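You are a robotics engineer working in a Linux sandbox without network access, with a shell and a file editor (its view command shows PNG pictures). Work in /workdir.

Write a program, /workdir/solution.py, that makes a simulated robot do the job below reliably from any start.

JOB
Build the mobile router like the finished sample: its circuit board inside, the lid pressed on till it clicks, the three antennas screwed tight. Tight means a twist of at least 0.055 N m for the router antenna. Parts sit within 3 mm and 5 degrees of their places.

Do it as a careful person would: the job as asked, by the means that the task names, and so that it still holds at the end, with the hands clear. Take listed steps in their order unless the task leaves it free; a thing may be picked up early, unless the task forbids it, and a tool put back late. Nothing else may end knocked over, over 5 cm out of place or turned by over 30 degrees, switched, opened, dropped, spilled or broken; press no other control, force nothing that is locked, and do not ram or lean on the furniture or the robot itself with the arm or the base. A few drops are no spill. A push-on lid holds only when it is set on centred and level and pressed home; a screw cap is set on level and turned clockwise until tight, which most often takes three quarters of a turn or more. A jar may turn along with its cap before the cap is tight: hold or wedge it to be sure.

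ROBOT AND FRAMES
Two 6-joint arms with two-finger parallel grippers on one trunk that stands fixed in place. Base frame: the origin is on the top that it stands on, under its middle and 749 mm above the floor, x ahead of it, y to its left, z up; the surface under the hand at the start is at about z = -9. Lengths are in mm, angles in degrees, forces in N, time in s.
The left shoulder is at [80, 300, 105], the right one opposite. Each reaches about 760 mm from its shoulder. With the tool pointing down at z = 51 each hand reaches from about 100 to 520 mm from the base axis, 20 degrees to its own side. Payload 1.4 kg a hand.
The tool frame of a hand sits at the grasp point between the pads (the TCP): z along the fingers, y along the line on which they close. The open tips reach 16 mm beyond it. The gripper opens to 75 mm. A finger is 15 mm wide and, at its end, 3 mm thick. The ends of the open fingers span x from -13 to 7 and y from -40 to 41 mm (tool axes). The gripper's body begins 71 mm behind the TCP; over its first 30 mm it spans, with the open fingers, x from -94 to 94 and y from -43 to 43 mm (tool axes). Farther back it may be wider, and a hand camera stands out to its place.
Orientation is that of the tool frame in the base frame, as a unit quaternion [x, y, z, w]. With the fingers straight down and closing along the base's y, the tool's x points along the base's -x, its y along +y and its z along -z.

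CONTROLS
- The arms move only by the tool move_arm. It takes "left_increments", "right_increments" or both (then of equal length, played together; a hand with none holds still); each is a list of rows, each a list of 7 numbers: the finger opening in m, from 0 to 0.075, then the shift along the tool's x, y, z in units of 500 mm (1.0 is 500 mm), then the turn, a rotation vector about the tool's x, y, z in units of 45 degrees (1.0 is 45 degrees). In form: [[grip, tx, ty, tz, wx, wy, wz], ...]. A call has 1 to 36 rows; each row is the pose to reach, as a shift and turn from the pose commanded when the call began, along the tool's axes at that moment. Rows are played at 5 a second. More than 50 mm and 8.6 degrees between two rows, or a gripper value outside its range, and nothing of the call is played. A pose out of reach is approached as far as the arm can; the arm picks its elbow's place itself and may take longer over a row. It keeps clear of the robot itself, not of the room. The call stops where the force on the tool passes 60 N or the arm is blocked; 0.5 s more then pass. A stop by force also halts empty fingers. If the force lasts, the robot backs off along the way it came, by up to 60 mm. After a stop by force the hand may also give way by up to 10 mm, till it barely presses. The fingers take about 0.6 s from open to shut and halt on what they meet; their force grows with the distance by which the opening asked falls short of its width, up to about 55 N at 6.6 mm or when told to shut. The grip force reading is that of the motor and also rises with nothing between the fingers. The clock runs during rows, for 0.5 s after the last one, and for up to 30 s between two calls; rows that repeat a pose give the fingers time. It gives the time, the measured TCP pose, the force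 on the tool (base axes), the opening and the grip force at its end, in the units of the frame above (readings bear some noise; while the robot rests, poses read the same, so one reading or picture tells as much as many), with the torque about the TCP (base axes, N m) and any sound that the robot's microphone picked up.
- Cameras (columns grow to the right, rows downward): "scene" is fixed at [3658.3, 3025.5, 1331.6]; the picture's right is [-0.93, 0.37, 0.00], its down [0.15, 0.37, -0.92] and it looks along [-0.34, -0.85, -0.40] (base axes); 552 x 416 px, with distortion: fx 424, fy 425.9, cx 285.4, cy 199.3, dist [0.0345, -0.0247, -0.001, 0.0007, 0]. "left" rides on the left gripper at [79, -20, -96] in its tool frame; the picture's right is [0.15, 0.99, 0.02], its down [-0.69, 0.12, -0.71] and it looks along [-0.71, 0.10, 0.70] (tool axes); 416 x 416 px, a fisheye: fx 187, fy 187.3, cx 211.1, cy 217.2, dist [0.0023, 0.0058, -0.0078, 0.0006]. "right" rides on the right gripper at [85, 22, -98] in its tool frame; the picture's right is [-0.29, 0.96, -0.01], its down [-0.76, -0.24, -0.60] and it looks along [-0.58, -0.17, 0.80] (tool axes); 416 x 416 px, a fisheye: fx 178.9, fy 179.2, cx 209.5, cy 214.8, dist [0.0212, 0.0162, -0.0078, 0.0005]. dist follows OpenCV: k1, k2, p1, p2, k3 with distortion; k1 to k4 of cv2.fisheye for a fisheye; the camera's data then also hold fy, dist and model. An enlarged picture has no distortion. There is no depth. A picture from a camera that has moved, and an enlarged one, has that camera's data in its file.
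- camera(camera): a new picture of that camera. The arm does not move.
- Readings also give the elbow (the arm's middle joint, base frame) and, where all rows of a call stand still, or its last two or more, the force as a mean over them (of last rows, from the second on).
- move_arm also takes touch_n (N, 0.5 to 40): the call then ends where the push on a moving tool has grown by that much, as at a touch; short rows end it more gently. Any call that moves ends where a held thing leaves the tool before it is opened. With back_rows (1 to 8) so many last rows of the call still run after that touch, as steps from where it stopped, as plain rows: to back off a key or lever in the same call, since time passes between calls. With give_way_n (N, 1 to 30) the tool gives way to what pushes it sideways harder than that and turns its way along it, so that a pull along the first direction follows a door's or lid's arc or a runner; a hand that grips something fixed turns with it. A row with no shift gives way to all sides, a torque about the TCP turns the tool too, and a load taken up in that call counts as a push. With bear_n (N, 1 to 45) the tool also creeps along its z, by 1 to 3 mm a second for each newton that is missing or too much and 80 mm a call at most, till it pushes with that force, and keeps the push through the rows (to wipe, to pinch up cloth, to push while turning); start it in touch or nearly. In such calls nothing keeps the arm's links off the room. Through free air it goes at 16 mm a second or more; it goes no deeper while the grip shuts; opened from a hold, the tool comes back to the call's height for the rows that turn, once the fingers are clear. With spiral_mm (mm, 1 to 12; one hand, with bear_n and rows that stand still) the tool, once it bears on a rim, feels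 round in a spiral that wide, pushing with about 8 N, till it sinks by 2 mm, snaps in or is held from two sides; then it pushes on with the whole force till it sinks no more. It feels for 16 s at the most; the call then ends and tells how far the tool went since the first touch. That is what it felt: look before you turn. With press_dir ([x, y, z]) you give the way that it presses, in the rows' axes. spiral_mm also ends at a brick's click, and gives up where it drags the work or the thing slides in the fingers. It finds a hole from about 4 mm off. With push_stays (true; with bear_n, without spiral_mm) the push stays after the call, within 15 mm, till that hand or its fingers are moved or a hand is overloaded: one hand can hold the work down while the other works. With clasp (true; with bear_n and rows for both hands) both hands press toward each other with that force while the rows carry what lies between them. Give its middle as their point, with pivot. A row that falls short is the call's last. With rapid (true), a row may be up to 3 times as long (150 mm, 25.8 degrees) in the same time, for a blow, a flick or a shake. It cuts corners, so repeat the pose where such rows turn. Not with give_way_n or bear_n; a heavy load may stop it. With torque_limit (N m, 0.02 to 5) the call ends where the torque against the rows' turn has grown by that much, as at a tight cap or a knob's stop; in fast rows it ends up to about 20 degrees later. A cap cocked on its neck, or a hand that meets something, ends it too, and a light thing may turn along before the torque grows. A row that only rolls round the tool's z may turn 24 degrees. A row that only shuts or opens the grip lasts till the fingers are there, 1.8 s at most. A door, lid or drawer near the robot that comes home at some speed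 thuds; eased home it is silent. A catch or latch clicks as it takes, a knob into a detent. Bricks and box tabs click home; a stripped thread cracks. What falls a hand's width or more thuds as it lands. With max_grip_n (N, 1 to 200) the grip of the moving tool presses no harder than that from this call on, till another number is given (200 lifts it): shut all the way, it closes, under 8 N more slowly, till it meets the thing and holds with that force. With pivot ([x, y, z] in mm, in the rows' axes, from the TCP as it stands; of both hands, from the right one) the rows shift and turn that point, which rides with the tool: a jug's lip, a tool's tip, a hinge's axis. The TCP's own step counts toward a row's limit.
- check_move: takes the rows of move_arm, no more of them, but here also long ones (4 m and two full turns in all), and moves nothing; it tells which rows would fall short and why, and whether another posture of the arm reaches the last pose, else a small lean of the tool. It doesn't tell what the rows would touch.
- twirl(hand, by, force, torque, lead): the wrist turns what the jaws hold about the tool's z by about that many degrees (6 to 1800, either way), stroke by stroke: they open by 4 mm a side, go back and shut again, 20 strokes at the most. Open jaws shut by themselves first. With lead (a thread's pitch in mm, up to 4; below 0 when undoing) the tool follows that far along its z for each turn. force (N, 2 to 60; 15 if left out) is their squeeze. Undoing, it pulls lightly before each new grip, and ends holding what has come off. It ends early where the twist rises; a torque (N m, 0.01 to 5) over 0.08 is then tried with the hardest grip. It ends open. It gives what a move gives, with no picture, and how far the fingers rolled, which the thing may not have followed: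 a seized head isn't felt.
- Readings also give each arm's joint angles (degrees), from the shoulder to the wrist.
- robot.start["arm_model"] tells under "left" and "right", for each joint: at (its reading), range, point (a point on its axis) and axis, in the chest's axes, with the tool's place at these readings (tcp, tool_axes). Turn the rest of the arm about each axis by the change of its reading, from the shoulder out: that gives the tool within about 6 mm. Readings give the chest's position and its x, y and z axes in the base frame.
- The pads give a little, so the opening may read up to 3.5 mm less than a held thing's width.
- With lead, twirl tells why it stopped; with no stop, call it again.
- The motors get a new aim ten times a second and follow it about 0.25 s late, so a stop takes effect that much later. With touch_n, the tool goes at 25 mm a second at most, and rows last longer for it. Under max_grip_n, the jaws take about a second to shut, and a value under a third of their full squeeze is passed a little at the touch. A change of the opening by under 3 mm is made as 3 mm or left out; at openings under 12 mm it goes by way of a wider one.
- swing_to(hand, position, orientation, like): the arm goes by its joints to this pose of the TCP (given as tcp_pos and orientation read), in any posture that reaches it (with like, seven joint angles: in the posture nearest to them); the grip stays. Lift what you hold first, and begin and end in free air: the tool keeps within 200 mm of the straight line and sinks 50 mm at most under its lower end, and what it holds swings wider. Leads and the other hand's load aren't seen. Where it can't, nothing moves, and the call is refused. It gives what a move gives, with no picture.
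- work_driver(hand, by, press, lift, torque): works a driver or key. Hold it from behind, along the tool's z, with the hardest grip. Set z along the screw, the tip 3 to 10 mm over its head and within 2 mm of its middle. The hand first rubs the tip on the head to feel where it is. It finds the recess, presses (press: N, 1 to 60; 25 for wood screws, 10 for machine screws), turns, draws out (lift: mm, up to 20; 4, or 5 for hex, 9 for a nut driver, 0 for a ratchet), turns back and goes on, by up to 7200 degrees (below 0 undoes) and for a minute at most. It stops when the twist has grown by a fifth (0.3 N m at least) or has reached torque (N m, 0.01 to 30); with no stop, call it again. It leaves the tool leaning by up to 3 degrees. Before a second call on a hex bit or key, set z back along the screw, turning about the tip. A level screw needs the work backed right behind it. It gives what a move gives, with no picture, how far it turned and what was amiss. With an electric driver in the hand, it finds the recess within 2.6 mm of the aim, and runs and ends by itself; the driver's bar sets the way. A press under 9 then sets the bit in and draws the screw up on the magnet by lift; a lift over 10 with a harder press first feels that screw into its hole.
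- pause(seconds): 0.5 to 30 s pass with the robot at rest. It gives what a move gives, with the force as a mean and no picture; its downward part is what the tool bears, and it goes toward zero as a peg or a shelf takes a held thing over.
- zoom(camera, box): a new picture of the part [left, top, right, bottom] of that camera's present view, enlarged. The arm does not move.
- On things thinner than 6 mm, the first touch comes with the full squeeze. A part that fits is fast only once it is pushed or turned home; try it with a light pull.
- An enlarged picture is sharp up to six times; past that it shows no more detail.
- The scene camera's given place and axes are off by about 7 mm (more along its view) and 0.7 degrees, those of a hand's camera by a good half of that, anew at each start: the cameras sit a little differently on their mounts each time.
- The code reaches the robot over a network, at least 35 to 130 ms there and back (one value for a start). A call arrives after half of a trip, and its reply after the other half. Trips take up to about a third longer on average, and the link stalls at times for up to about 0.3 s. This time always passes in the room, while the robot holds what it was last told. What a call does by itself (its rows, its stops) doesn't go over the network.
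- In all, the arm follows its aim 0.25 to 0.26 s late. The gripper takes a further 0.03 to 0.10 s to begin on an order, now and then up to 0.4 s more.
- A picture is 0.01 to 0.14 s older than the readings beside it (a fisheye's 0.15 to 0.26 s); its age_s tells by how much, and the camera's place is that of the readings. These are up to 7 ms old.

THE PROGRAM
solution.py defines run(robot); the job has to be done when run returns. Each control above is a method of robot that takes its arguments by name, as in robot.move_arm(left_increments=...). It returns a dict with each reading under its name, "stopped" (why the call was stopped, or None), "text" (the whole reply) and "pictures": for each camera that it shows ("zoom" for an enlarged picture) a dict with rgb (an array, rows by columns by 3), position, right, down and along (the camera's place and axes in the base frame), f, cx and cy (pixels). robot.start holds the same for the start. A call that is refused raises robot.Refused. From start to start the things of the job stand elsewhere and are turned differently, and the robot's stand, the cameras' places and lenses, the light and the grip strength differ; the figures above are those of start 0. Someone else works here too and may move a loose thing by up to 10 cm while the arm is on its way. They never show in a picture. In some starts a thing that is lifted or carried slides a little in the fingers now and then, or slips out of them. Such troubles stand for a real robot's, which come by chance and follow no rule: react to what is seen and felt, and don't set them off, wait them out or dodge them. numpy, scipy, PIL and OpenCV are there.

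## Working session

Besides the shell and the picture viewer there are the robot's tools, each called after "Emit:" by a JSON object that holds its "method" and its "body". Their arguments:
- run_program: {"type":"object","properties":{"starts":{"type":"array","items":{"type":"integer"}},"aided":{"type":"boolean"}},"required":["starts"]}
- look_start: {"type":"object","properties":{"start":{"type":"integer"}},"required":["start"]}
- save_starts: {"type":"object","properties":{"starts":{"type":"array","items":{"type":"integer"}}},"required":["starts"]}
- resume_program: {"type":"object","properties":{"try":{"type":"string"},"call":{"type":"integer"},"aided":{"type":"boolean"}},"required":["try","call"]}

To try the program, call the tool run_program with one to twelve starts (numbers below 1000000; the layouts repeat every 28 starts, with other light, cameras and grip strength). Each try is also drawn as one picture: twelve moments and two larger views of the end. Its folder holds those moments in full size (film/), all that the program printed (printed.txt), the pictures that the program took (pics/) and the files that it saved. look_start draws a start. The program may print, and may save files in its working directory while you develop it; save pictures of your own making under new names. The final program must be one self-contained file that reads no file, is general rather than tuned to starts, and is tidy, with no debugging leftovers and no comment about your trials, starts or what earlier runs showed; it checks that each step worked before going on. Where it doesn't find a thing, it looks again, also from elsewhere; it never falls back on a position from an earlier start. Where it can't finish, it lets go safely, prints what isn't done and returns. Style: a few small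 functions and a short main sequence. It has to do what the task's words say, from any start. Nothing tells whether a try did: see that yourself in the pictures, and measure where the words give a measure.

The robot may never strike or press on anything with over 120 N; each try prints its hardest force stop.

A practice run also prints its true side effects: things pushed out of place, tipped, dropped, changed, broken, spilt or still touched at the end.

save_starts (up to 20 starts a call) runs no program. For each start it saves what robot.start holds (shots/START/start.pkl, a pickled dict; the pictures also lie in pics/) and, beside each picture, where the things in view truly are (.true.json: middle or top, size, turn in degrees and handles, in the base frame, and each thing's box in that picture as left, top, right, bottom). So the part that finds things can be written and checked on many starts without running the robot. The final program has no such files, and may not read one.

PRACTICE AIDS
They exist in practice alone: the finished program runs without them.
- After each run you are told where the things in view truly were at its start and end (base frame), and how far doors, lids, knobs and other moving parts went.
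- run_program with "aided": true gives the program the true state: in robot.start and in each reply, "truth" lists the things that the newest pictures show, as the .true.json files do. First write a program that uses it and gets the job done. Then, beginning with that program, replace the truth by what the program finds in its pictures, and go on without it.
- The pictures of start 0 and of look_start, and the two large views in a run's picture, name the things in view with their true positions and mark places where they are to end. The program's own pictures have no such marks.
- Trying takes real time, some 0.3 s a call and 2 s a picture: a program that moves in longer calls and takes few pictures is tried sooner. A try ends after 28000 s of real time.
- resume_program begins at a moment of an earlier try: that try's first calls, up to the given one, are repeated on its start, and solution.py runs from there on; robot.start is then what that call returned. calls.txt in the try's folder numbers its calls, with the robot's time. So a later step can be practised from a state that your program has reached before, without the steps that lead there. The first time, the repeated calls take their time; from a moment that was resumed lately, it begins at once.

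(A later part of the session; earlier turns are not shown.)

```bash
cd /workdir && cat src/50_arm.py src/60_bench.py
```

```text
# ---------------------------------------------------------------- one arm

class Arm:
    """Moves a hand to true poses, making up for the joints' offsets, sag, backlash and friction."""

    def __init__(self, robot, side, belief):
        self.robot, self.side, self.belief = robot, side, belief
        self.offsets = belief.add([0] * 6, [2.2] * 6)
        self.sag = belief.add([0, .13, .15, 1, 1, 0], [0, .15, .15, .4, .4, 0])
        self.jitter = belief.add([0] * 6, [.12] * 6)
        self.footing = belief.add([0, 0, 0, 0, -.8, 0], [2, 2, 2, .3, .4, 0])
        self.bracket = belief.add([0] * 6, [3, 3, 3, .35, .35, .35])
        self.lens = robot.start["pictures"][side]
        axes = Rotation.from_matrix(np.transpose([self.lens[key] for key in ("right", "down", "along")]))
        self.aim = self.motors = self.motors_in(robot.start)
        self.mount = inv(forward(side, self.aim)) @ pose(axes.as_matrix(), self.lens["position"])
        self.grip, self.heard = 75., ""
        self.load = self.hold = None  # what the fingers hold, and its place in the tool frame
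        self.read(robot.start)

    def motors_in(self, reply):
        rotation = Rotation.from_quat(reply[self.side + "_orientation"]).as_matrix()
        return inverse(self.side, pose(rotation, reply[self.side + "_tcp_pos"]))

    def read(self, reply):
        motors = self.motors_in(reply)
        self.belief.fade(self.jitter, .9 * np.exp(-norm(motors - self.motors) / 30), .12)
        self.reply, self.motors, self.width = reply, motors, reply[self.side + "_width"]
        self.q = motors - BACKLASH * ((self.aim - motors) / (.7 * FRICTION)).clip(-1, 1)
        self.weight = gravity_load(self.side, self.q)
        self.heard += reply["text"]

    def base(self, x):
        return shift(*SHOULDER[self.side]) @ from_twist(x[self.footing]) @ shift(*-SHOULDER[self.side])

    def tool(self, x=None):
        x = self.belief.x if x is None else x
        return self.base(x) @ forward(self.side, self.q + x[self.offsets] + x[self.jitter] + x[self.sag] * self.weight)

    def eye(self, x=None):
        """The camera's pose in the tool frame."""
        return self.mount @ from_twist((self.belief.x if x is None else x)[self.bracket])

    def error_at(self, q):
        x = self.belief.x
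        return x[self.offsets] + x[self.jitter] + x[self.sag] * gravity_load(self.side, q)

    def joints_for(self, tool):
        q = inverse(self.side, inv(self.base(self.belief.x)) @ tool)
        return q - self.error_at(q - self.belief.x[self.offsets])

    def tool_at(self, q):
        return self.base(self.belief.x) @ forward(self.side, q + self.error_at(q))

    def slack(self, tool):
        """Degrees that the tightest joint has left at this pose; below zero it is out of reach."""
        q = self.joints_for(tool)
        return np.minimum(q - JOINT_MIN, JOINT_MAX - q).min()

    def between(self, start, end, step=1.):
        """Joint angles on the way to end, no farther apart than so many of the longest rows."""
        move = twist(inv(forward(self.side, start)) @ forward(self.side, end))
        size = max(norm(move[:3]) / 40, norm(move[3:]) / 7, abs(end - start).max() / 6.5)
        return list(np.linspace(start, end, int(size / step) + 2)[1:])

    def play(self, aims, **options):
        """Commands these joint angles in turn."""
        aims = [aim for start, end in zip([self.aim, *aims], aims) for aim in self.between(start, end)]
        for first in range(0, len(aims), 20):
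            back, part = inv(forward(self.side, self.aim)), aims[first:first + 20]
            rows = [[self.grip / 1000, *(twist(back @ forward(self.side, aim)) / ROW_UNITS).tolist()] for aim in part]
            reply = self.robot.move_arm(**{self.side + "_increments": rows}, **options)
            self.aim = np.array(part[-1])
            self.read(reply)
            problem = reply["stopped"] or ("out of reach" in reply["text"] and "out of reach")
            if self.load and (self.width < 6 or "left the tool" in reply["text"]):
                problem, self.load = f"the {self.load.name} slipped out", None
            if problem:
                self.regain()
                raise Trouble(f"the {self.side} arm stopped: {problem}")

    def regain(self):
        """Makes the present pose the commanded one, after a call that left the command unknown."""
        here = forward(self.side, self.motors)
        self.aim = self.motors
        self.read(self.robot.swing_to(hand=self.side, position=here[:3, 3].tolist(),
                                      orientation=Rotation.from_matrix(here[:3, :3]).as_quat().tolist()))

    def follow(self, path, speed=.8, rest=3):
        """Goes through these joint angles, leading each moving joint by its friction."""
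        aims = []
        for start, end in zip([self.q, *path], path):
            aims += [q + BIAS + friction(start, end) for q in self.between(start, end, speed)]
        self.play(aims + aims[-1:] * rest)

    def glide(self, goal, speed=.5):
        """Goes to a pose in a straight line."""
        start = self.tool()
        move = twist(inv(start) @ goal)
        shares = np.linspace(0, 1, int(max(norm(move[:3]) / 10, norm(move[3:]) / 5)) + 2)[1:]
        path = [self.joints_for(start @ from_twist(move * share)) for share in shares]
        self.follow(np.clip(path, JOINT_MIN, JOINT_MAX), speed, rest=2)

    def nudge(self, goal, point):
        """One small step that brings a point of the tool nearer to where it would be at the goal."""
        def miss(q):
            reached, wanted = self.tool_at(q) @ point, goal @ point
            return np.r_[(reached - wanted)[:3, 3], twist(reached @ inv(wanted))[3:]] / [.15, .15, 1.2, .8, .8, .2]
        jacobian = derivative(miss, self.q)
        step = -solve(jacobian.T @ jacobian + np.diag([30, 8, 30, 1, 1, 1]), jacobian.T @ miss(self.q))
        jacobian *= abs(step) > [.15, .2, .2, .05, .05, .12]
        step = -solve(jacobian.T @ jacobian + np.diag([10, 4, 10, 1, 1, 1]), jacobian.T @ miss(self.q))
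        way = np.sign(step)
        lead = np.clip((self.aim - BIAS - self.q) * way, FRICTION - .15, FRICTION + .6)
        self.play([self.q + BIAS + .85 * step + way * lead] * 2)

    def dip(self, depth):
        """Lowers the hand by the shoulder alone, which hardly strays sideways."""
        reach = norm(self.tool()[:2, 3] - SHOULDER[self.side][:2]) - 20
        rest = self.q + BIAS
        angles = np.linspace(0, np.degrees(depth / reach), int(depth / 1.5) + 2)
        self.play([rest, *(rest + np.eye(6)[1] * (FRICTION[1] + angle) for angle in angles)])

    def bearing(self, q, newtons):
        """The command that makes the finger tips bear straight down with this force."""
        lever = np.degrees(derivative(lambda angles: (forward(self.side, angles) @ TIPS)[2:3, 3], q)[0])
        return q + BIAS - newtons * lever / 1000 / STIFFNESS

    def wind(self, tools, newtons):
        """Turns clockwise through these poses while bearing down; gives the twist (N m) that it then meets."""
        path = [self.joints_for(tool) for tool in tools]
        aims = [self.bearing(end, newtons) + friction(start, end) for start, end in zip(path, path[1:])]
        self.play(aims + aims[-1:])
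        by_lag, by_reading = (self.aim - self.q)[5] * STIFFNESS[5], self.reply[self.side + "_ft_torque"][2]
        return (by_lag + by_reading) / 2 - IDLE_TWIST

    def ramp(self, aim, rows):
        self.play([*np.linspace(self.aim, aim, rows + 1)[1:], aim])

    def relax(self):
        self.ramp(self.q + BIAS, 1)

    def set_grip(self, opening, force=200):
        self.grip = float(opening)
        self.play([self.aim] * 2, max_grip_n=force)

    def picture(self, points=None, margin=0):
        """The whole fisheye view, or an enlarged one of these points of the camera's frame."""
        if points is None:
            picture = self.robot.camera(camera=self.side)["pictures"][self.side]
        else:
            pixels = project(self.lens, points).clip(20, 396)
            low, high = pixels.min(0) - margin, pixels.max(0) + margin
            half = np.clip((high - low).max() / 2, 32, 140)
            middle = ((low + high) / 2).clip(half, 416 - half)
            corners = [int(value) for value in (*(middle - half), *(middle + half))]
            picture = self.robot.zoom(camera=self.side, box=corners)["pictures"]["zoom"]
        return dict(picture, soft=cv2.GaussianBlur(picture["rgb"].astype("f4"), (0, 0), .7))


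# ---------------------------------------------------------------- finding and measuring things

class Thing:
    """Something on the table. Its face (length, width, height, colour key) is what a search looks for."""

    def __init__(self, belief, name, shape, face, plinth=0):
        self.belief, self.name, self.shape, self.face = belief, name, shape, face
        *self.state, self.plinth = belief.add([0, 0, 0, plinth], [0, 0, 0, plinth / 4])
        self.found = False

    def place(self, x=None):
        """The matrix that takes its model to where it is, at its real size."""
        x = self.belief.x if x is None else x
        ahead, left, yaw = x[self.state]
        return flat(ahead, left, x[self.belief.table] + x[self.plinth], yaw) @ self.belief.sized(x)

    def bulk(self):
        length, width, height, key = self.face
        return self.shape + box(0, 0, length, width, 0, min(height, 10), key)

    def assume(self, place, doubt):
        self.belief.forget(self.state, [*place[:2, 3], heading(place[:, 0])], [doubt, doubt, doubt])


def mirrored(arm, q):
    """Joint angles given for the right arm, for either arm."""
    return np.array(q, float) * ([-1, 1, 1, 1, -1, -1] if arm.side == "left" else 1)


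class Bench:
    """The two arms and the things before them."""

    def __init__(self, robot):
        self.belief = belief = Belief()
        self.arms = [Arm(robot, side, belief) for side in ("left", "right")]
        self.sample = Thing(belief, "sample", SAMPLE, (124, 58, 48, LIGHT), plinth=25)
        self.router = Thing(belief, "shell", SHELL + PINS, (124, 58, 10, GREY))
        self.board = Thing(belief, "board", BOARD, (112, 46, 2, GREEN))
        self.lid = Thing(belief, "lid", LID, (124, 58, 14, LIGHT))
        self.holder = Thing(belief, "holder", HOLDER + antennas(SOCKETS, SOCKET_SEAT), (130, 40, 20, WOOD))
        self.antenna = Thing(belief, "antenna", ANTENNA, (9, 9, 9, BLACK))
        self.stray = Thing(belief, "fallen antenna", ANTENNA.moved(LYING), (82, 14, 7, BLACK - LIGHT))
        self.sockets, self.studs = list(SOCKETS), []  # where antennas stand, in the holder and on the router
        self.things = [self.sample, self.board, self.lid, self.holder, self.router]

    def carrier(self, thing):
        return next((arm for arm in self.arms if arm.load is thing), None)

    def clicked(self):
        return any(sound in arm.heard for arm in self.arms for sound in ("snap", "click"))

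    def camera(self, arm, x=None):
        """The matrix from a camera's frame, in the models' units, to the base frame."""
        return arm.tool(x) @ arm.eye(x) @ self.belief.sized(x)

    def blockers(self, arm, thing):
        """What may hide a thing from this arm's camera."""
        shapes = [(fingers(arm.width) + PALM).moved(arm.tool())]
        shapes += [other.shape.moved(other.place()) for other in self.things if other.found and other is not thing]
        if arm.load and arm.load is not thing:
            shapes.append(arm.load.shape.moved(arm.tool() @ arm.hold @ self.belief.sized()))
        return joined(shapes).moved(inv(self.camera(arm))).hulls

    def calibrate_camera(self, arm):
        """Finds how the camera sits on the hand, from its view of the fingers."""
        for opening in (20, 75):
            arm.set_grip(opening)
            shape, at = fingers(arm.width), inv(arm.eye())
            picture = arm.picture(apply(at, shape.edges[shape.edges[:, 0, 2] > -25, 0]), 10)
            found = max((fit(picture, Shape(shape.edges), at @ shift(x, y), [3, 3, 3, .4, .4, .4])
                         for x in (-4, 0, 4) for y in (-5, -2.5, 0, 2.5, 5)), key=lambda result: result.points)
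            if found.score > .4:
                self.belief.update(lambda x: inv(arm.eye(x)), found)

    def in_sight(self, arm, thing):
        at = inv(self.camera(arm)) @ thing.place()
        central = unit(at[:3, 3])[2] > .72 and norm(at[:3, 3]) < 480
        return central and Outline(arm.lens, thing.shape, at, self.blockers(arm, thing)).share > .8

    def view(self, arm, thing):
        """A thing's pose in a camera's frame, as a function of the belief's state."""
        return lambda x: inv(self.camera(arm, x)) @ thing.place(x)

    def look(self, arm, thing, widely=False):
        """Measures a thing in an enlarged picture; False if it isn't where it was believed to be."""
        predict, blockers = self.view(arm, thing), self.blockers(arm, thing)
        at, doubt = predict(self.belief.x), self.belief.doubt(predict) + widely * np.array([8, 8, 0, 0, 0, 4])
        spans = np.minimum(2.5 * doubt + [2, 2, 0, 0, 0, 0], [30, 30, 12, 0, 0, 10])
        picture = arm.picture(apply(at, thing.shape.edges[:, 0]), 4 + 180 * spans.max() / norm(at[:3, 3]))
        start = sweep(picture, thing.shape, at, spans, blockers)
        found = fit(picture, thing.shape, start, 3 * doubt + [2, 2, 1, .5, .5, 1], blockers)
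        if found.score < .55 or found.points < 20:
            return False
        self.belief.loosen(thing.state, .1)
        if self.belief.update(predict, found):
            return True
        self.belief.loosen(thing.state, 15)
        return self.belief.update(predict, found)

    def measure(self, arm, shape, place, spans, thing):
        """Fits a shape, which belongs to thing, in all six freedoms; gives its place and the fit's score."""
        camera, blockers = self.camera(arm), self.blockers(arm, thing)
        at = inv(camera) @ place
        picture = arm.picture(apply(at, shape.edges[:, 0]), 12)
        found = fit(picture, shape, at, np.add(spans, .5), blockers)
        if found.score < .8:
            swept = fit(picture, shape, sweep(picture, shape, at, spans, blockers), np.add(spans, .5), blockers)
            found = max(found, swept, key=lambda result: result.score)
        return camera @ found.pose, found.score

    def spot(self, arm, picture, thing):
        """Seeks a thing all over a fisheye picture, and checks the likely places in enlarged ones."""
        camera, table, blockers = self.camera(arm), self.belief.x[self.belief.table], self.blockers(arm, thing)
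        length, width, height, key = thing.face
        fits = []
        for x, y, yaw in rectangles(picture, camera, (length, width, table + height, key)):
            for flip in (0, 180):
                thing.assume(flat(x, y, 0, yaw + flip), 50)
                start = sweep(picture, thing.shape, inv(camera) @ thing.place(), (7.5, 7.5, 0, 0, 0, 4), blockers)
                fits.append(fit(picture, thing.shape, start, (8, 8, 12, 2, 2, 5), blockers, (5, 4, 3, 2, 2)))
        for found in sorted(fits, key=lambda result: -result.score)[:2]:
            thing.assume(camera @ found.pose, 50)
            taken = any(other.found and norm((other.place() - thing.place())[:2, 3]) < 45 for other in self.things)
            if found.score > .45 and unit(found.pose[:3, 3])[2] > .6 and not taken:
                thing.found = not (thing is self.lid and has_antennas(picture, found.pose, blockers))
                thing.found = thing.found and self.confirm(arm, thing, found.pose, blockers)
            if thing.found:
                return

    def confirm(self, arm, thing, at, blockers):
        """Checks in an enlarged picture that a thing is there, and which way round."""
        starts = [at, at @ turn("z", 180)]
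        picture = arm.picture(np.concatenate([apply(start, thing.shape.edges[:, 0]) for start in starts]), 8)
        starts = [sweep(picture, thing.shape, start, (5, 5, 5, 0, 0, 2.5), blockers) for start in starts]
        found = max((fit(picture, thing.shape, start, (6, 6, 7, 3.5, 3.5, 4), blockers) for start in starts),
                    key=lambda result: result.score)
        thing.assume(self.camera(arm) @ found.pose, 50)
        return found.score > .55 and found.points > 40 and self.belief.update(self.view(arm, thing), found)

    def scan(self, arm):
        """Looks for all that is missing from where the arm is, and measures what else is in sight."""
        picture = arm.picture() if not all(thing.found for thing in self.things) else None
        for thing in self.things:
            if not thing.found:
                self.spot(arm, picture, thing)
            elif self.in_sight(arm, thing):
                self.look(arm, thing)


def has_antennas(picture, lid, blockers):
    outline = Outline(picture, antennas(STUDS, ANTENNA_SEAT - LID_SEAT), lid, blockers)
    if len(outline.edges) < 12:
        return False
    offsets, clarity = outline.offsets(3)
    return np.mean(clarity * (abs(offsets) < 1.5)) > .4
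```

```bash
cd /workdir && cat src/70_moving.py src/80_handling.py
```

```text
# ---------------------------------------------------------------- keeping clear of things

HAND = joined([box(0, 0, 188, 90, -101, -71, LIGHT, gap=12), box(0, 0, 150, 44, -72, -71, LIGHT, gap=14),
               box(80, 0, 44, 80, -125, -85, LIGHT, gap=20), box(-44, 0, 70, 70, -240, -120, LIGHT, gap=30)])
FIXTURES = joined([rod(0, 0, [(50, -10), (50, 45)], LIGHT), rod(0, 0, [(25, 45), (25, 700)], LIGHT, gap=999),
                   box(620, 0, 200, 560, -10, 400, LIGHT, gap=999)]  # the camera's pole and the sign
                  + [box(60, y, 72, 200, -10, 20, LIGHT) + box(60, y, 90, 90, 20, 150, LIGHT) for y in (-300, 300)])


def distance(points, hulls):
    return min((points @ planes[:, :3].T + planes[:, 3]).max(1).min() for planes in hulls)


def obstacles(bench, *left_out):
    things = [thing for thing in bench.things if thing.found and thing not in left_out]
    return FIXTURES.hulls + [planes for thing in things for planes in thing.bulk().moved(thing.place()).hulls]


@functools.cache
def hand_points(opening):
    return np.r_[HAND.edges[:, 0], fingers(opening).edges[::6, 0]]


def raised(arm, q, height):
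    """These joint angles with the tool lifted to a height, leaning outward where the wrist has to."""
    tool = forward(arm.side, q)
    return inverse(arm.side, shift(z=max(0, height - tool[2, 3])) @ tool).clip(JOINT_MIN, JOINT_MAX)


def travel(bench, arm, goal):
    """Goes to these joint angles by the lowest route that keeps the hand and its load clear."""
    hulls, points = obstacles(bench), hand_points(round(arm.width))
    if arm.load:
        points = np.r_[points, apply(arm.hold @ bench.belief.sized(), arm.load.bulk().edges[::4, 0])]
    goal, routes = np.clip(goal, JOINT_MIN, JOINT_MAX), []
    for height, tucked in itertools.product(range(0, 290, 28), (False, True)):
        over = [raised(arm, q, height) for q in (arm.q, (arm.q + goal) / 2, goal)]
        if tucked:
            over[1] = raised(arm, np.r_[over[1][0], -15, 140, 55, over[1][4:]], height)
        steps = arm.between(over[0], over[1], .8) + arm.between(over[1], over[2], .8)
        gaps = [distance(apply(arm.tool_at(q), points), hulls) for q in (arm.q, goal, *steps)]
        routes.append((min(gaps[2:]), over))
        if min(gaps[2:]) > np.clip(min(gaps[:2]) - 1, 10, 22):
            break
    over = max(routes, key=lambda route: route[0])[1]
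    rise, fall = ([raised(arm, q, z) for z in np.arange(*(forward(arm.side, at)[2, 3] for at in (q, top)), 25)[1:]]
                  for q, top in ((arm.q, over[0]), (goal, over[2])))
    path = [arm.q, *rise, *over, *fall[::-1], goal]
    arm.follow([q for last, q in zip(path, path[1:]) if abs(q - last).max() > .01] or [goal])


def park(bench, arm):
    travel(bench, arm, mirrored(arm, (-25, -25, 118, 84, 0, 0)))


def visit(bench, arm, tool):
    """Brings a hand to a pose, or as near as it reaches, with the other arm out of the way."""
    for other in bench.arms:
        if other is not arm and mirrored(other, other.q)[0] > -20:
            park(bench, other)
    travel(bench, arm, arm.joints_for(tool))


def align(arm, goal, point, tolerance, watch=lambda: None):
    """Nudges the hand until a point of the tool is within tolerance sideways; goal() gives the tool's pose."""
    for attempt in range(16):
        watch()
        wanted, reached = goal() @ point, arm.tool() @ point
        off, turned = (reached - wanted)[:3, 3], twist(reached @ inv(wanted))[3:]
        if max(norm(off[:2]), norm(turned * [.35, .35, 1])) < tolerance * (1 + attempt / 12) and abs(off[2]) < 1.6:
            return
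        arm.nudge(goal(), point)


# ---------------------------------------------------------------- searching

VIEWS = [(0, 0, 72, 84, 0, 0), (30, -8, 90, 84, 0, 0), (62, -8, 90, 84, 0, -25), (65, -25, 110, 84, 0, 0),
         (15, -25, 110, 84, 0, 0)]
MORE_VIEWS = [(-20, -5, 82, 84, 0, 0), (5, 10, 55, 80, 0, 0), (25, 5, 65, 84, 0, -60), (45, 10, 55, 84, 0, 0),
              (50, 0, 75, 84, 0, 70), (55, -8, 90, 84, 0, -80), (40, -30, 110, 84, 0, 0)]


def survey(bench):
    """Calibrates both cameras and arms, and finds the things on the way."""
    for arm in bench.arms:
        arm.follow([raised(arm, arm.q, 180), np.r_[arm.q[0], -8, 90, 84, 0, 0]])
    for arm in bench.arms:
        arm.follow([mirrored(arm, (-5, -25, 118, 84, 0, 0))])
        bench.calibrate_camera(arm)
    for arm in bench.arms:
        for view in VIEWS:
            arm.follow([mirrored(arm, view)])
            bench.scan(arm)
        park(bench, arm)


def find_all(bench):
    """Looks for whatever is lost, from one viewpoint after another."""
    for thing in [thing for thing in bench.things if not bench.carrier(thing)]:
        last_seen = thing.place()[:3, 3]
        views = [(arm, mirrored(arm, view)) for view in VIEWS + MORE_VIEWS for arm in bench.arms if not arm.load]
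        views.sort(key=lambda view: norm(view[0].tool_at(view[1])[:2, 3] - last_seen[:2]))
        for arm, view in views:
            if thing.found:
                break
            visit(bench, arm, arm.tool_at(view))
            bench.scan(arm)
        if not thing.found:
            raise Trouble(f"the {thing.name} is nowhere to be seen")


def see(bench, arm, thing):
    if not (bench.look(arm, thing) or bench.look(arm, thing, widely=True)):
        thing.found = False
        raise Trouble(f"the {thing.name} is not where it was")


# ---------------------------------------------------------------- grasping and carrying

# grasps: poses of the finger tips on a part, with their merit; clear: how far above those they are free of it
Grip = namedtuple("Grip", "grasps opening width force clear")
Plan = namedtuple("Plan", "ease arm grasp")


def grasps_at(points, yaws, leans=(0, 12, -12, 25, -25)):
    return [(shift(*point) @ turn("z", yaw) @ DOWN @ turn("y", lean), 1 - abs(lean) / 80 - index / 20)
            for index, point in enumerate(points) for yaw in yaws for lean in leans]


BOARD_GRIP = Grip(grasps_at([(0, -8, 5.5)], (90, -90)), 42, 28, 35, 17)
LID_GRIP = Grip(grasps_at([(0, 0, 4), (-18, 0, 4), (18, 0, 4)], (0, 180)), 75, 58, 25, 22)
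SHELL_GRIP = Grip(grasps_at([(0, 0, 2.5), (-18, 0, 2.5), (18, 0, 2.5)], (0, 180)), 75, 58, 25, 34)
PRESS = Grip(grasps_at([(0, -3, ANTENNA_SEAT)], (0, 180, 90, -30, 30, 150, 210), (0, 12, -12)), 0, 0, 0, 0)
ANTENNA_GRIP = Grip(grasps_at([(0, 0, 56)], range(0, 360, 30), (0, 15, -15)), 30, 14, 30, 34)
STRAY_GRIP = Grip(grasps_at([(10, 0, 3.5)], [0], (32, 20)) + grasps_at([(10, 0, 3.5)], [180], (-32, -20)), 30, 14, 30, 18)


def tool_for(place, grasp):
    return rigid(place @ grasp) @ inv(TIPS)


def ease(arm, tool, rise, opening, hulls):
    """How well a hand can work at a pose and up to rise above it: 1 is amply, below 0 not at all."""
    slack = min(arm.slack(tool), arm.slack(shift(z=rise) @ tool)) / 5
    return slack if slack < 0 else min(1, slack, (distance(apply(tool, hand_points(opening)), hulls) - 2) / 12)


def pick_plans(bench, thing, grip):
    hulls = obstacles(bench, thing)
    plans = [Plan(merit * ease(arm, tool_for(thing.place(), grasp), 15, grip.opening, hulls), arm, grasp)
             for arm in bench.arms if not arm.load for grasp, merit in grip.grasps]
    plans = sorted((plan for plan in plans if plan.ease > 0), key=lambda plan: -plan.ease)
    if not plans:
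        raise Trouble(f"no hand can get at the {thing.name}")
    return plans


def carry_plan(plans, place, rise, opening, hulls):
    """The one of these ways to pick a part that also serves best to put it at a place."""
    best = Plan(-1, None, None)
    for limit, arm, grasp in plans:
        if limit > best.ease:
            plan = Plan(min(limit, ease(arm, tool_for(place, grasp), rise, opening, hulls)), arm, grasp)
            best = max(best, plan, key=lambda option: option.ease)
    return best


def take(bench, arm, thing, grasp, grip):
    """Comes down on a thing, watching it all the way, and closes the hand."""
    def goal(height):
        return lambda: shift(z=height) @ tool_for(thing.place(), grasp)
    arm.grip = grip.opening
    visit(bench, arm, goal(grip.clear + 22)())
    see(bench, arm, thing)
    for height, tolerance in ((grip.clear, 2), (0, 1)):
        arm.glide(goal(height)())
        align(arm, goal(height), TIPS, tolerance, lambda: see(bench, arm, thing))
    close_on(bench, arm, grip)


def close_on(bench, arm, grip):
    arm.relax()
    arm.set_grip(0, grip.force)
    if abs(arm.width + 1 - grip.width * bench.belief.x[bench.belief.scale]) > 4:
        raise Trouble(f"the {arm.side} fingers missed")


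def pick(bench, plan, thing, grip):
    arm = plan.arm
    take(bench, arm, thing, plan.grasp, grip)
    arm.load, arm.hold, thing.found = thing, rigid(inv(arm.tool()) @ thing.place()), False
    arm.glide(shift(z=14) @ arm.tool())
    check_hold(bench, arm)


def measure_hold(bench, arm):
    """Measures how the load sits in the fingers, where it may have slid; False if that can't be made out."""
    for spans in ((4, 4, 3, 3, 3, 2), (12, 12, 12, 9, 9, 6)):
        place, score = bench.measure(arm, arm.load.shape, arm.tool() @ arm.hold @ bench.belief.sized(), spans, arm.load)
        if score > (.45 if arm.load in (bench.antenna, bench.stray) else .62):
            arm.hold = rigid(inv(arm.tool()) @ place)
            return True
    return False


def check_hold(bench, arm):
    if not measure_hold(bench, arm):
        raise Trouble(f"the {arm.load.name} sits askew in the fingers")


def let_go(arm, opening, rise):
    arm.load = None
    arm.relax()
    arm.set_grip(opening)
    arm.glide(shift(z=rise) @ arm.tool())


def set_down(bench, arm, place):
    """Puts the load on the table."""
    thing = arm.load
    visit(bench, arm, shift(z=14) @ rigid(place) @ inv(arm.hold))
    measure_hold(bench, arm)
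    arm.glide(shift(z=-1) @ rigid(place) @ inv(arm.hold), .2)
    thing.assume(arm.tool() @ arm.hold, 3)
    thing.found = True
    let_go(arm, min(75, arm.width + 16), 50)
    see(bench, arm, thing)


@functools.cache
def footprint(length, width):
    return box(0, 0, length, width, 3, 4, LIGHT, gap=12).edges[:, 0]


def room(thing, place, hulls):
    return distance(apply(place, footprint(*thing.face[:2])), hulls)


def free_places(bench, thing):
    """Places on the table with room for a thing, the nearest first."""
    x, y, yaw = bench.belief.x[thing.state]
    table, hulls = bench.belief.x[bench.belief.table], obstacles(bench, thing)
    grid = np.array(list(itertools.product(range(160, 401, 24), range(-360, 450, 24), range(-180, 180, 30))))
    for ahead, left, turned in grid[np.argsort(norm((grid - (x, y, 0)) * (1, 1, .6), axis=1))]:
        place = flat(ahead, left, table, yaw + turned) @ bench.belief.sized()
        if room(thing, place, hulls) > 22:
            yield place


def best_move(bench, plans, suits):
    """The nearest free place for the router that suits well, else the best one, and how to carry it there."""
    hulls, best = obstacles(bench, bench.router), (0, None, None)
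    for count, place in enumerate(free_places(bench, bench.router)):
        worth = suits(place)
        if worth > best[0]:
            plan = carry_plan(plans, place, 15, SHELL_GRIP.opening, hulls)
            best = max(best, (min(worth, 2 * plan.ease / plans[0].ease), place, plan), key=lambda move: move[0])
        if best[0] > .95 - count / 4000:
            break
    return best


def bring_router(bench, suits):
    """Moves the router, if need be, to where suits(place) says that the next step can be done with ease."""
    router = bench.router

    def shared(place):
        hulls = obstacles(bench, router)
        return min(max(ease(arm, tool_for(place, grasp), 15, SHELL_GRIP.opening, hulls)
                       for grasp, merit in SHELL_GRIP.grasps if merit == 1) for arm in bench.arms)
    for _ in range(3):
        present = suits(router.place())
        if present > .5:
            return
        plans = pick_plans(bench, router, SHELL_GRIP)
        worth, place, plan = best_move(bench, plans, suits)
        if worth < .5 and len({plan.arm for plan in plans}) < 2:
            worth, place, plan = best_move(bench, plans, shared)
        if place is None or worth < present + .15:
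            return
        pick(bench, plan, router, SHELL_GRIP)
        set_down(bench, plan.arm, place)
```

```bash
cd /workdir && cat src/90_job.py src/92_antennas.py src/95_main.py; cat dev/log.py; cat tools/mk.sh tools/lg.sh tools/ed.py
```

```text
# ---------------------------------------------------------------- putting parts onto the studs

def over(arm, tool, point, height):
    """The pose, so high above this one, from which a dip of the shoulder brings a point of the tool home."""
    out = (tool @ point)[:3, 3] - SHOULDER[arm.side]
    return shift(*unit(out[:2]) * height * -out[2] / (norm(out[:2]) - 20), height) @ tool


def lower_onto_studs(bench, arm, spot, seat, mouth):
    """Threads the load onto the studs, at a spot on the router and down to the height of its seat.

    The mouth is the point of the part that the middle stud, or the only one, enters.
    """
    router, entry = bench.router, STUD_TOP - mouth[2]

    def tool_at(height):
        return rigid(router.place() @ spot @ shift(z=height)) @ inv(arm.hold)

    def above(height):
        return ((arm.tool() - tool_at(height)) @ arm.hold @ shift(*mouth))[2, 3]
    visit(bench, arm, tool_at(STUD_TOP + 20) @ shift(x=0 if arm.load is bench.antenna else -25))
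    see(bench, arm, router)
    check_hold(bench, arm)
    for aside in ((0, 0), (0, 0), (1.1, 0), (-1.1, 0), (0, 1.1), (0, -1.1)):
        point = arm.hold @ shift(*mouth)
        arm.glide(tool_at(STUD_TOP + 10))
        align(arm, lambda: tool_at(STUD_TOP + 10), point, 2.5, lambda: bench.look(arm, router))
        check_hold(bench, arm)
        arm.glide(over(arm, tool_at(entry), point, 4.5), .2)
        align(arm, lambda: over(arm, tool_at(entry) @ shift(*aside), point, 3.5), point, .5,
              lambda: bench.look(arm, router))
        arm.dip(above(entry - 7.5))
        if above(entry) < -3.3:
            arm.glide(tool_at(seat - 2), .15)
            bench.belief.loosen(router.state, 2)
            if measure_hold(bench, arm) and above(seat) < 3.3:
                return
        bench.belief.loosen(router.state, .5)
    raise Trouble(f"the {arm.load.name} does not go onto the studs")


def put_on(bench, part, grip, seat, mouth):
    """Picks a part up and lays it on the router, which is first brought within reach; gives the arm that did it."""
    router = bench.router

    def planner():
        plans, hulls = pick_plans(bench, part, grip), obstacles(bench, router, part)
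        plans = [plan._replace(ease=plan.ease / plans[0].ease) for plan in plans]
        return lambda place: carry_plan(plans, place @ shift(z=seat), 45, grip.opening, hulls)
    plan_for = planner()
    bring_router(bench, lambda place: plan_for(place).ease)
    plan = planner()(router.place())
    if plan.ease < 0:
        raise Trouble(f"no hand can bring the {part.name} to the shell")
    pick(bench, plan, part, grip)
    lower_onto_studs(bench, plan.arm, pose(), seat, mouth)
    bench.things.remove(part)
    let_go(plan.arm, grip.opening, 50)
    return plan.arm


# ---------------------------------------------------------------- the board and the lid

def insert_board(bench):
    router = bench.router
    arm = put_on(bench, bench.board, BOARD_GRIP, BOARD_SEAT, (0, 14, 0))
    bench.look(arm, router)
    place, _ = bench.measure(arm, BOARD, router.place() @ shift(z=BOARD_SEAT), (2, 2, 0, 0, 0, 1), bench.board)
    router.shape += BOARD.moved(inv(router.place()) @ place)


def lay_lid_on(bench):
    for arm in bench.arms:
        arm.heard = ""
    put_on(bench, bench.lid, LID_GRIP, LID_SEAT + 1.5, (0, 14, 16))
    bench.router.shape, bench.router.face = PINS + LID.moved(shift(z=LID_SEAT)), (124, 58, 26, LIGHT)


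def press_lid(bench):
    """Presses on the lid's middle with shut fingers, harder and harder until it is heard to click."""
    router = bench.router
    _, arm, grasp = pick_plans(bench, router, PRESS)[0]

    def goal(height):
        return shift(z=height) @ tool_for(router.place(), grasp)
    arm.grip = 0
    visit(bench, arm, goal(30))
    arm.glide(goal(7))
    align(arm, lambda: goal(7), TIPS, 2, lambda: see(bench, arm, router))
    arm.glide(goal(0), .2)
    touching = arm.q
    for newtons in range(12, 76, 6):
        if bench.clicked() or arm.reply[arm.side + "_force"][2] > 49:
            break
        arm.ramp(arm.bearing(touching, newtons), 2)
    arm.ramp(touching, 5)
    arm.glide(goal(40))
    bench.belief.loosen(router.state, 2)
    if not bench.clicked():
        raise Trouble("the lid has not clicked")


# ---------------------------------------------------------------- the antennas

def twirl_grasp(stud, angle):
    return shift(*stud, ANTENNA_SEAT + 61) @ turn("z", angle) @ DOWN


def longest_stroke(arm, place, stud):
    """The longest clockwise run of angles at which an arm can hold the antenna on a stud."""
    tools = [tool_for(place, twirl_grasp(stud, angle)) for angle in range(0, -360, -5)]
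    reached = "".join("+" if arm.slack(tool) > 3 else " " for tool in tools) * 2
    stretch = max(reached.split(" "), key=len)
    return -5 * (reached.index(stretch) + np.arange(len(stretch)))


def make_room_to_screw(bench):
    """Brings the router to where the arm nearer to the holder has its whole roll over every stud."""
    arm = min(bench.arms, key=lambda arm: norm(bench.holder.place()[:3, 3] - SHOULDER[arm.side]))
    hulls = obstacles(bench, bench.router)

    def suits(place):
        outward = heading(place[:3, 3] - SHOULDER[arm.side]) - heading(place[:, 0])
        tools = [tool_for(place, twirl_grasp(stud, outward + roll)) for stud in STUDS[::2] for roll in (-85, 0, 85)]
        return min(room(bench.router, place, hulls) / 40, *(ease(arm, tool, 12, 30, hulls) for tool in tools))
    bring_router(bench, suits)


def pull_antenna(bench, arm):
    """Draws the antenna that is easiest to get at out of the holder."""
    holder, options = bench.holder, []
    for socket in bench.sockets:
        rest = HOLDER + antennas(set(bench.sockets) - {socket}, SOCKET_SEAT)
        hulls, seat = obstacles(bench, holder) + rest.moved(holder.place()).hulls, shift(*socket, SOCKET_SEAT)
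        for grasp, merit in ANTENNA_GRIP.grasps:
            tool = tool_for(holder.place() @ seat, grasp)
            worth = merit * ease(arm, tool, 45, ANTENNA_GRIP.opening, hulls) - abs(arm.joints_for(tool)[5]) / 1000
            options.append((worth, socket, seat, grasp, rest))
    _, socket, seat, grasp, rest = max(options, key=lambda option: option[0])
    take(bench, arm, holder, seat @ grasp, ANTENNA_GRIP)
    bench.sockets.remove(socket)
    holder.shape = rest
    arm.load, arm.hold = bench.antenna, rigid(inv(arm.tool()) @ holder.place() @ seat)
    arm.glide(shift(z=32) @ arm.tool(), .2)
    bench.belief.loosen(holder.state, 2)


def pick_up_stray(bench):
    plan = pick_plans(bench, bench.stray, STRAY_GRIP)[0]
    pick(bench, plan, bench.stray, STRAY_GRIP)
    bench.things.remove(bench.stray)
    plan.arm.load, plan.arm.hold = bench.antenna, rigid(plan.arm.hold @ bench.belief.sized() @ LYING)


def set_antenna(bench):
    """Stands the next antenna on the next stud."""
    router = bench.router
    if bench.stray in bench.things:
        pick_up_stray(bench)
    elif not bench.carrier(bench.antenna):
        pull_antenna(bench, min(bench.arms, key=lambda arm: norm(bench.holder.place()[:3, 3] - SHOULDER[arm.side])))
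    arm, hulls = bench.carrier(bench.antenna), obstacles(bench)
    free = [stud for stud in STUDS if stud not in bench.studs]
    stud = max(free, key=lambda stud: norm(apply(router.place(), (*stud, 0)) - SHOULDER[arm.side]))

    def worth(spot):
        tool = rigid(router.place() @ spot @ shift(z=ANTENNA_SEAT)) @ inv(arm.hold)
        return ease(arm, tool, 30, ANTENNA_GRIP.opening, hulls) - abs(arm.joints_for(tool)[5]) / 1000
    spot = max((flat(*stud, 0, angle) for angle in range(0, 360, 15)), key=worth)
    lower_onto_studs(bench, arm, spot, ANTENNA_SEAT + 2.5, (0, 0, 0))
    bench.studs.append(stud)
    router.shape += antennas([stud], ANTENNA_SEAT)
    let_go(arm, ANTENNA_GRIP.opening, 36)


def stroke(bench, arm, stud, angles):
    """Turns the gripped antenna through these angles; True once it is tight.

    The hand bears down meanwhile, so that the router stays put up to well over the twist that is asked.
    """
    place = bench.router.place()
    offset = shift(*(inv(tool_for(place, twirl_grasp(stud, angles[0]))) @ arm.tool())[:3, 3] * [1, 0, 1])

    def wind(start, by, newtons):
        steps = np.linspace(start, start - by, int(by / 5) + 2)
        return arm.wind([tool_for(place, twirl_grasp(stud, angle)) @ offset for angle in steps], newtons)
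    angle = angles[0]
    while angle - 17 >= angles[-1]:
        resisted, angle = wind(angle, 14, 11) > TIGHT, angle - 14
        if resisted:
            twists, angle = [wind(angle - 3 * i, 3, 17) for i in range(2)], angle - 6
            if min(twists) > 1.8 * TIGHT:
                bench.router.assume(place @ shift(*stud) @ turn("z", -10) @ inv(shift(*stud)), 8)
                return True
    return False


def tighten(bench):
    """Screws the newest antenna down, stroke by stroke."""
    router, stud = bench.router, bench.studs[-1]
    arm = max(bench.arms, key=lambda arm: min(len(longest_stroke(arm, router.place(), stud)), 36))
    angles = longest_stroke(arm, router.place(), stud)
    if len(angles) < 6:
        raise Trouble("no hand can turn the antenna where it stands")
    grasp = twirl_grasp(stud, angles[0])
    take(bench, arm, router, grasp, ANTENNA_GRIP)
    for _ in range(400 // len(angles)):
        if stroke(bench, arm, stud, angles):
            let_go(arm, ANTENNA_GRIP.opening, 40)
            router.found = bench.look(arm, router)
            return
        arm.relax()
        arm.set_grip(ANTENNA_GRIP.opening)
        bench.belief.loosen(router.state, 2)
        see(bench, arm, router)
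        arm.follow([arm.joints_for(tool_for(router.place(), twirl_grasp(stud, angle))) for angle in angles[-3::-1]])
        align(arm, lambda: tool_for(router.place(), grasp), TIPS, 1.5, lambda: see(bench, arm, router))
        close_on(bench, arm, ANTENNA_GRIP)
    raise Trouble("the antenna turns without getting tight")


# ---------------------------------------------------------------- when a step goes wrong

def put_aside(bench, arm):
    """Sets the load down at the nearest free place."""
    thing, hulls = arm.load, obstacles(bench)
    thing.assume(arm.tool() @ arm.hold, 3)
    places = (place for place in free_places(bench, thing) if ease(arm, rigid(place) @ inv(arm.hold), 30, 75, hulls) > .5)
    set_down(bench, arm, next(places, thing.place()))


def stands_at(bench, thing, place):
    """Whether an antenna stands at this place on a thing."""
    point = apply(thing.place(), place)
    arm = min(bench.arms, key=lambda arm: norm(point - SHOULDER[arm.side]))
    visit(bench, arm, flat(*point[:2], 170, heading(point - SHOULDER[arm.side])) @ DOWN @ shift(x=-30))
    see(bench, arm, thing)
    return bench.measure(arm, ANTENNA, thing.place() @ shift(*place), (1, 1, 1, 1, 1, 0), bench.antenna)[1] > .45


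def trace_antenna(bench):
    """Finds out where an antenna has got to: back into the holder, onto a stud or onto the table."""
    for thing, places, taken, seat in ((bench.holder, SOCKETS, bench.sockets, SOCKET_SEAT),
                                       (bench.router, STUDS, bench.studs, ANTENNA_SEAT)):
        for place in places:
            if place not in taken and stands_at(bench, thing, (*place, seat)):
                taken.append(place)
                thing.shape += antennas([place], seat)
                return
    bench.stray.assume(bench.holder.place(), 50)
    bench.things.append(bench.stray)


def recover(bench):
    """Gets the hands clear, finds what has moved or fallen, and puts down what is better gripped anew."""
    for arm in bench.arms:
        if not arm.load:
            arm.set_grip(min(75, arm.width + 16 * (arm.grip == 0)))
        arm.follow([raised(arm, arm.q, height) for height in range(20, 181, 20)])
        bench.scan(arm)
    find_all(bench)
    for arm in bench.arms:
        if arm.load in bench.things:
            put_aside(bench, arm)
    if len(bench.sockets + bench.studs) < 3 and not bench.carrier(bench.antenna) and bench.stray not in bench.things:
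        trace_antenna(bench)


def attempt(robot, bench, step):
    """Does a step, recovering and trying again if need be; tells whether it worked."""
    for count in range(6):
        try:
            if count:
                recover(bench)
            find_all(bench)
            step(bench)
            return True
        except (Trouble, robot.Refused) as problem:
            print(f"{step.__name__}: {problem}")
    return False


def withdraw(robot, bench):
    for arm in bench.arms:
        try:
            if arm.load:
                put_aside(bench, arm)
            let_go(arm, min(75, arm.width + 16), 10)
            park(bench, arm)
        except (Trouble, robot.Refused) as problem:
            print(f"withdraw: {problem}")


# ---------------------------------------------------------------- the job

def run(robot):
    bench = Bench(robot)
    survey(bench)
    steps = [insert_board, lay_lid_on, press_lid, make_room_to_screw] + [set_antenna, tighten] * 3
    while steps and attempt(robot, bench, steps[0]):
        steps.pop(0)
    withdraw(robot, bench)
    print("Not done: " + ", ".join(step.__name__ for step in steps) if steps else "The router is built.")


# ---- development logging
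import pickle,time as _time
np.set_printoptions(linewidth=200,suppress=True,precision=2)
_LOG=open('log.txt','w');_FITS=[];_N=[0];_PICS={};_TRUTH={};_OBS=[];_MOV=[]
_play0=Arm.play
def _play(s,aims,**k):
    q,a=s.q.copy(),s.aim.copy();r=_play0(s,aims,**k);_MOV.append(dict(n=_N[0],side=s.side,q0=q,a0=a,aims=np.array(aims),q=s.q.copy()));return r
Arm.play=_play
def log(*a): print(_N[0],*' '.join(map(str,a)).replace('[ ','[').split(' ') if 'Traceback' in str(a[0]) else ' '.join(map(str,a)).replace('[ ','[').split(),file=_LOG,flush=True)
class _Robot:
    def __init__(s,r):
        s.r=r;s.start=r.start;s.Refused=r.Refused
        if r.start.get('time',1)>0:
            for h in('left','right'):
                t=s.pause(seconds=.5);t=s.swing_to(hand=h,position=t[h+'_tcp_pos'],orientation=t[h+'_orientation'])
            s.start=dict(s.pause(seconds=.5),pictures={h:s.camera(camera=h)['pictures'][h] for h in('left','right')})
    def __getattr__(s,k):
        def f(**a):
            _N[0]+=1;r=getattr(s.r,k)(**a)
            for p in r.get('pictures',{}).values(): p['n']=_N[0];_PICS[_N[0]]=p
            if r.get('truth'):
                for t in r['truth']: _TRUTH[t['name']]=[u for u in r['truth'] if u['name']==t['name']]
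            x=[l for l in r['text'].split('\n') if l and not l.startswith(('left_','right_','chest','time','head pan','left joints','right joints'))]
            if x and k not in('zoom','camera'): log(k,r.get('time'),x)
            return r
        return f
_fit0=fit;_LAST=[None]
def fit(picture,shape,at,doubt,blockers=(),*a,**k):
    r=_fit0(picture,shape,at,doubt,blockers,*a,**k);_LAST[0]=r
    if picture.get('model')!='fisheye':
        o=Outline(picture,shape,r.pose,blockers)
        if len(o.edges)>1:
            d,w=o.offsets(2);_FITS.append((picture['n'],o.pixels.astype('f4'),(abs(d)<1.2)&(w>.3),r.score,r.pose,at))
    return r
_look0=Bench.look
def _look(s,arm,thing,*a,**k):
    before=s.belief.x[thing.state].copy();ok=_look0(s,arm,thing,*a,**k);r=_LAST[0];x=s.belief.x
    _OBS.append(dict(n=_N[0],side=arm.side,q=arm.q.copy(),motors=arm.motors.copy(),aim=arm.aim.copy(),thing=thing.name,fit=tuple(r),ok=ok,mount=arm.mount,bracket=x[arm.bracket].copy(),load=bool(arm.load)))
    log('look',arm.side[0],thing.name,ok,f'{r.score:.2f}/{r.points:.0f}',x[thing.state].round().astype(int),'d',(x[thing.state]-before).round(1));return ok
Bench.look=_look
_up0=Belief.update
def _up(s,predict,found,*a,**k):
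    e=twist(inv(found.pose)@predict(s.x));ok=_up0(s,predict,found,*a,**k)
    if not ok: log('  surprise',e)
    return ok
Belief.update=_up
_me0=Bench.measure
def _me(s,arm,shape,place,*a,**k):
    r=_me0(s,arm,shape,place,*a,**k);log(f'measure {r[1]:.2f}',twist(inv(place)@r[0]).round(1));return r
Bench.measure=_me
def _wrap(name,info=lambda *a,**k:''):
    f=globals()[name]
    def g(*a,**k):
        log('>>',name,info(*a,**k))
        try: return f(*a,**k)
        except Trouble as e:
            if not hasattr(e,'told'): log('TROUBLE',e);e.told=1
            raise
    globals()[name]=g
_names=lambda *a,**k:[getattr(x,'name',getattr(x,'side',None)) for x in a if isinstance(x,(Thing,Arm))]
for _n in ('insert_board','lay_lid_on','pick','set_down','lower_onto_studs','press_lid','make_room_to_screw','pull_antenna','set_antenna','tighten','recover','trace_antenna','put_aside','withdraw'):
    if _n in globals(): _wrap(_n,_names)
_al0=align
def align(arm,goal,point,tol,*a):
    n=_N[0];_al0(arm,goal,point,tol,*a);log('aligned',tol,'calls',_N[0]-n,twist(inv(goal()@point)@arm.tool()@point).round(1))
_dip0=Arm.dip
def _dip(s,d):
    T=s.tool();_dip0(s,d);log(f'dip {d:.1f}',((s.tool()-T)@s.hold)[:3,3].round(1),s.reply[s.side+'_force'])
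Arm.dip=_dip
_wind0=Arm.wind;_TW=[]
def _wind(s,t,n):
    r=_wind0(s,t,n);_TW.append(round(r*100));return r
Arm.wind=_wind
_stroke0=stroke
def stroke(*a):
    _TW.clear();r=_stroke0(*a);log('stroke',a[1].side[0],r,*_TW);return r
_ramp0=Arm.ramp
def _ramp(s,aim,rows):
    _ramp0(s,aim,rows)
    if rows==2: log('press',s.reply[s.side+'_force'],s.tool()[:3,3].round(1))
Arm.ramp=_ramp
def truth(name):
    for t in _TRUTH.get(name,[]): log('  TRUTH',name,t['centre'],t['yaw'],t['tilt'],t['foot_top_z'])
_run0=run
def run(robot):
    t=_time.process_time()
    try: _run0(_Robot(robot))
    except Exception as e:
        import traceback;log(traceback.format_exc());print('CRASH',repr(e)[:200])
    finally:
        log('cpu',_time.process_time()-t);pickle.dump(dict(obs=_OBS,mov=_MOV,truth=_TRUTH,fits=_FITS,pics={n:{k:v for k,v in p.items() if k!='rgb'} for n,p in _PICS.items()}),open('log.pkl','wb'))
cd /workdir; cat src/*.py $@ dev/log.py > solution.py; python3 -m py_compile solution.py
# lg.sh run from to [pattern-to-drop]
awk -v a=$2 -v b=$3 '($1>=a && $1<=b) || $1+0==0' /workdir/runs/$1/log.txt | grep -v "${4:-look.*True}" | cut -c1-170
def sub(f,a,b,n=1):
    f='/workdir/'+f;s=open(f).read()
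    assert s.count(a)>=1,('missing',f,a[:60])
    assert n==0 or s.count(a)==n,('count',s.count(a),f,a[:60])
    open(f,'w').write(s.replace(a,b))
def cut(f,a,b,new):
    """replace from the start of a up to (not including) b"""
    f='/workdir/'+f;s=open(f).read();i=s.index(a);j=s.index(b,i+len(a)) if b else len(s)
    open(f,'w').write(s[:i]+new+s[j:])
```

```bash
cd /workdir && sh tools/lg.sh 029_start16 0 900 | head -120
```

```text
49 >> insert_board []
49 >> pick ['shell']
56 aligned 2 calls 3 [0.9 -0.5 -0.8 -0.2 0.4 -0.1]
60 aligned 1 calls 3 [0.3 -0.3 -0.8 -0.2 0.2 -0.1]
64 measure 0.80 [-0.2 1. -0. 0.3 0.1 0.1]
64 >> set_down ['left']
66 measure 0.90 [-0. 0. -0. -0.1 0. -0. ]
71 >> pick ['board']
77 aligned 2 calls 1 [0.8 -0.1 -1.1 -0.1 -0.1 -0.1]
79 aligned 1 calls 1 [0.3 -0.2 -0.6 -0.2 -0.1 -0. ]
83 measure 0.92 [0.3 -0.3 -0.4 -0.1 -0.1 -0. ]
83 >> lower_onto_studs ['right']
87 measure 0.88 [0.2 0.3 -0.4 0. -0.3 -0.2]
89 aligned 2.5 calls 1 [-0.8 0.7 -1. 0.2 0.3 -0.1]
90 measure 0.89 [-0. -0.1 0.1 -0. 0.1 0.1]
96 aligned 0.5 calls 5 [0.1 0.5 -0.2 0.2 -0.1 0.2]
97 dip 10.6 [-1.2 -2.2 -9.1] [-0.7, -1.0, 1.6]
99 measure 0.84 [-0. 0. 0.3 -0.2 0.2 -0.1]
104 measure 0.86 [1.2 -0.6 0.3 0.2 -0.2 0.3]
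104 >> lay_lid_on []
104 >> pick ['lid']
113 aligned 2 calls 3 [-0.8 -0.4 0. -0.1 0.3 -0.1]
146 aligned 1 calls 32 [-0.1 -0.5 -1.7 -0.4 0.8 -0.3]
150 measure 0.94 [0.1 1. 0. -0. 0. 0.1]
150 >> lower_onto_studs ['left']
154 measure 0.97 [-0.2 0.2 -6.6 0.2 0.9 -0. ]
160 aligned 2.5 calls 5 [1. -0.4 -1.2 -0. -0.9 -0.2]
161 measure 0.98 [-0.1 -0.1 -0.1 -0.3 0.1 0. ]
167 look l shell False 0.94/18 [183 -95 79] d [0. 0. 0.]
169 look l shell False 0.67/13 [183 -95 79] d [0. 0. 0.]
171 look l shell False 0.93/20 [183 -95 79] d [0. 0. 0.]
171 aligned 0.5 calls 9 [-0.2 0.2 1. 0.2 -0.4 0.3]
172 dip 11.8 [-1.1 2.5 -10.3] [-1.5, 6.4, -0.6]
174 measure 0.97 [-0.1 -0. -0. -0.1 0.4 -0. ]
177 >> press_lid []
184 aligned 2 calls 5 [-0.3 0.3 0.1 0.6 -0.2 -0.2]
186 press [-1.0, 2.8, 8.1] [183.7 -94. 40. ]
187 press [-0.2, 1.0, 13.2] [182.9 -94.1 39.1]
188 press [0.3, -3.6, 22.7] [182.7 -94.1 38.1]
189 press [-0.4, 0.9, 25.4] [181.9 -93.4 36.6]
190 press [-0.1, 1.2, 28.7] [181. -92. 31.3]
191 move_arm 218.8 ['heard: snap']
191 press [0.0, 2.8, 34.0] [180.7 -92.6 29.7]
193 >> make_room_to_screw []
193 >> pick ['shell']
205 aligned 2 calls 9 [1.1 -0.7 1.6 0. 1. -0. ]
213 aligned 1 calls 7 [-0.1 -0.1 0.2 -0.1 0.5 -0. ]
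217 measure 0.92 [0.2 0.2 -0. -0.1 -0.1 -0.1]
217 >> set_down ['left']
219 measure 0.85 [-0.1 0. -0.1 0.4 0.5 0. ]
224 >> set_antenna []
224 >> pull_antenna ['left']
229 aligned 2 calls 1 [0.7 -0.4 -0.5 -0.2 -0. -0.1]
231 aligned 1 calls 1 [-0.2 -0.1 -0.8 -0.2 0.2 -0.2]
234 >> lower_onto_studs ['left']
237 measure 0.77 [0.5 0.7 -0.5 0.6 0.2 -2.2]
241 aligned 2.5 calls 3 [-0.5 -1.7 -0. 0. -0. 0. ]
242 measure 0.71 [-0.1 -0.1 -0.1 -0.1 0.2 -0. ]
248 aligned 0.5 calls 5 [0.3 -0.5 0.4 0.2 0.1 -0. ]
249 dip 11.2 [-0.1 0.7 -6.5] [0.0, 1.5, 0.9]
251 aligned 2.5 calls 1 [-0.3 -1.2 -1. -0.3 0.3 -0. ]
252 measure 0.70 [0.1 -0.1 -0.3 -0.3 0.2 -1.9]
256 aligned 0.5 calls 3 [0.2 -0.4 -0.4 -0.3 0. 0.2]
257 dip 10.4 [-1.3 1.1 -7.9] [-1.4, 4.2, -1.2]
259 measure 0.81 [0.6 0.2 -0.2 0.1 -0.4 -1.9]
262 >> tighten []
267 aligned 2 calls 1 [-0.1 1.6 1.1 -0.4 -0.1 0.2]
269 aligned 1 calls 1 [0.1 0.1 0.8 -0.2 -0. 0.1]
272 Traceback (most recent call last):
  File "solution.py", line 1426, in run
    try: _run0(_Robot(robot))
         ~~~~~^^^^^^^^^^^^^^^
  File "solution.py", line 1334, in run
    while steps and attempt(robot, bench, steps[0]):
                    ~~~~~~~^^^^^^^^^^^^^^^^^^^^^^^^
  File "solution.py", line 1310, in attempt
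    step(bench)
    ~~~~^^^^^^^
  File "solution.py", line 1394, in g
    try: return f(*a,**k)
                ~^^^^^^^^
  File "solution.py", line 1242, in tighten
    if stroke(bench, arm, stud, angles):
       ~~~~~~^^^^^^^^^^^^^^^^^^^^^^^^^^
  File "solution.py", line 1415, in stroke
    _TW.clear();r=_stroke0(*a);log('stroke',a[1].side[0],r,*_TW);return r
                  ~~~~~~~~^^^^
  File "solution.py", line 1223, in stroke
    resisted, angle = wind(angle, 14, 11) > TIGHT, angle - 14
                                            ^^^^^
NameError: name 'TIGHT' is not defined. Did you mean: 'LIGHT'?

272 cpu 15.317006424
```

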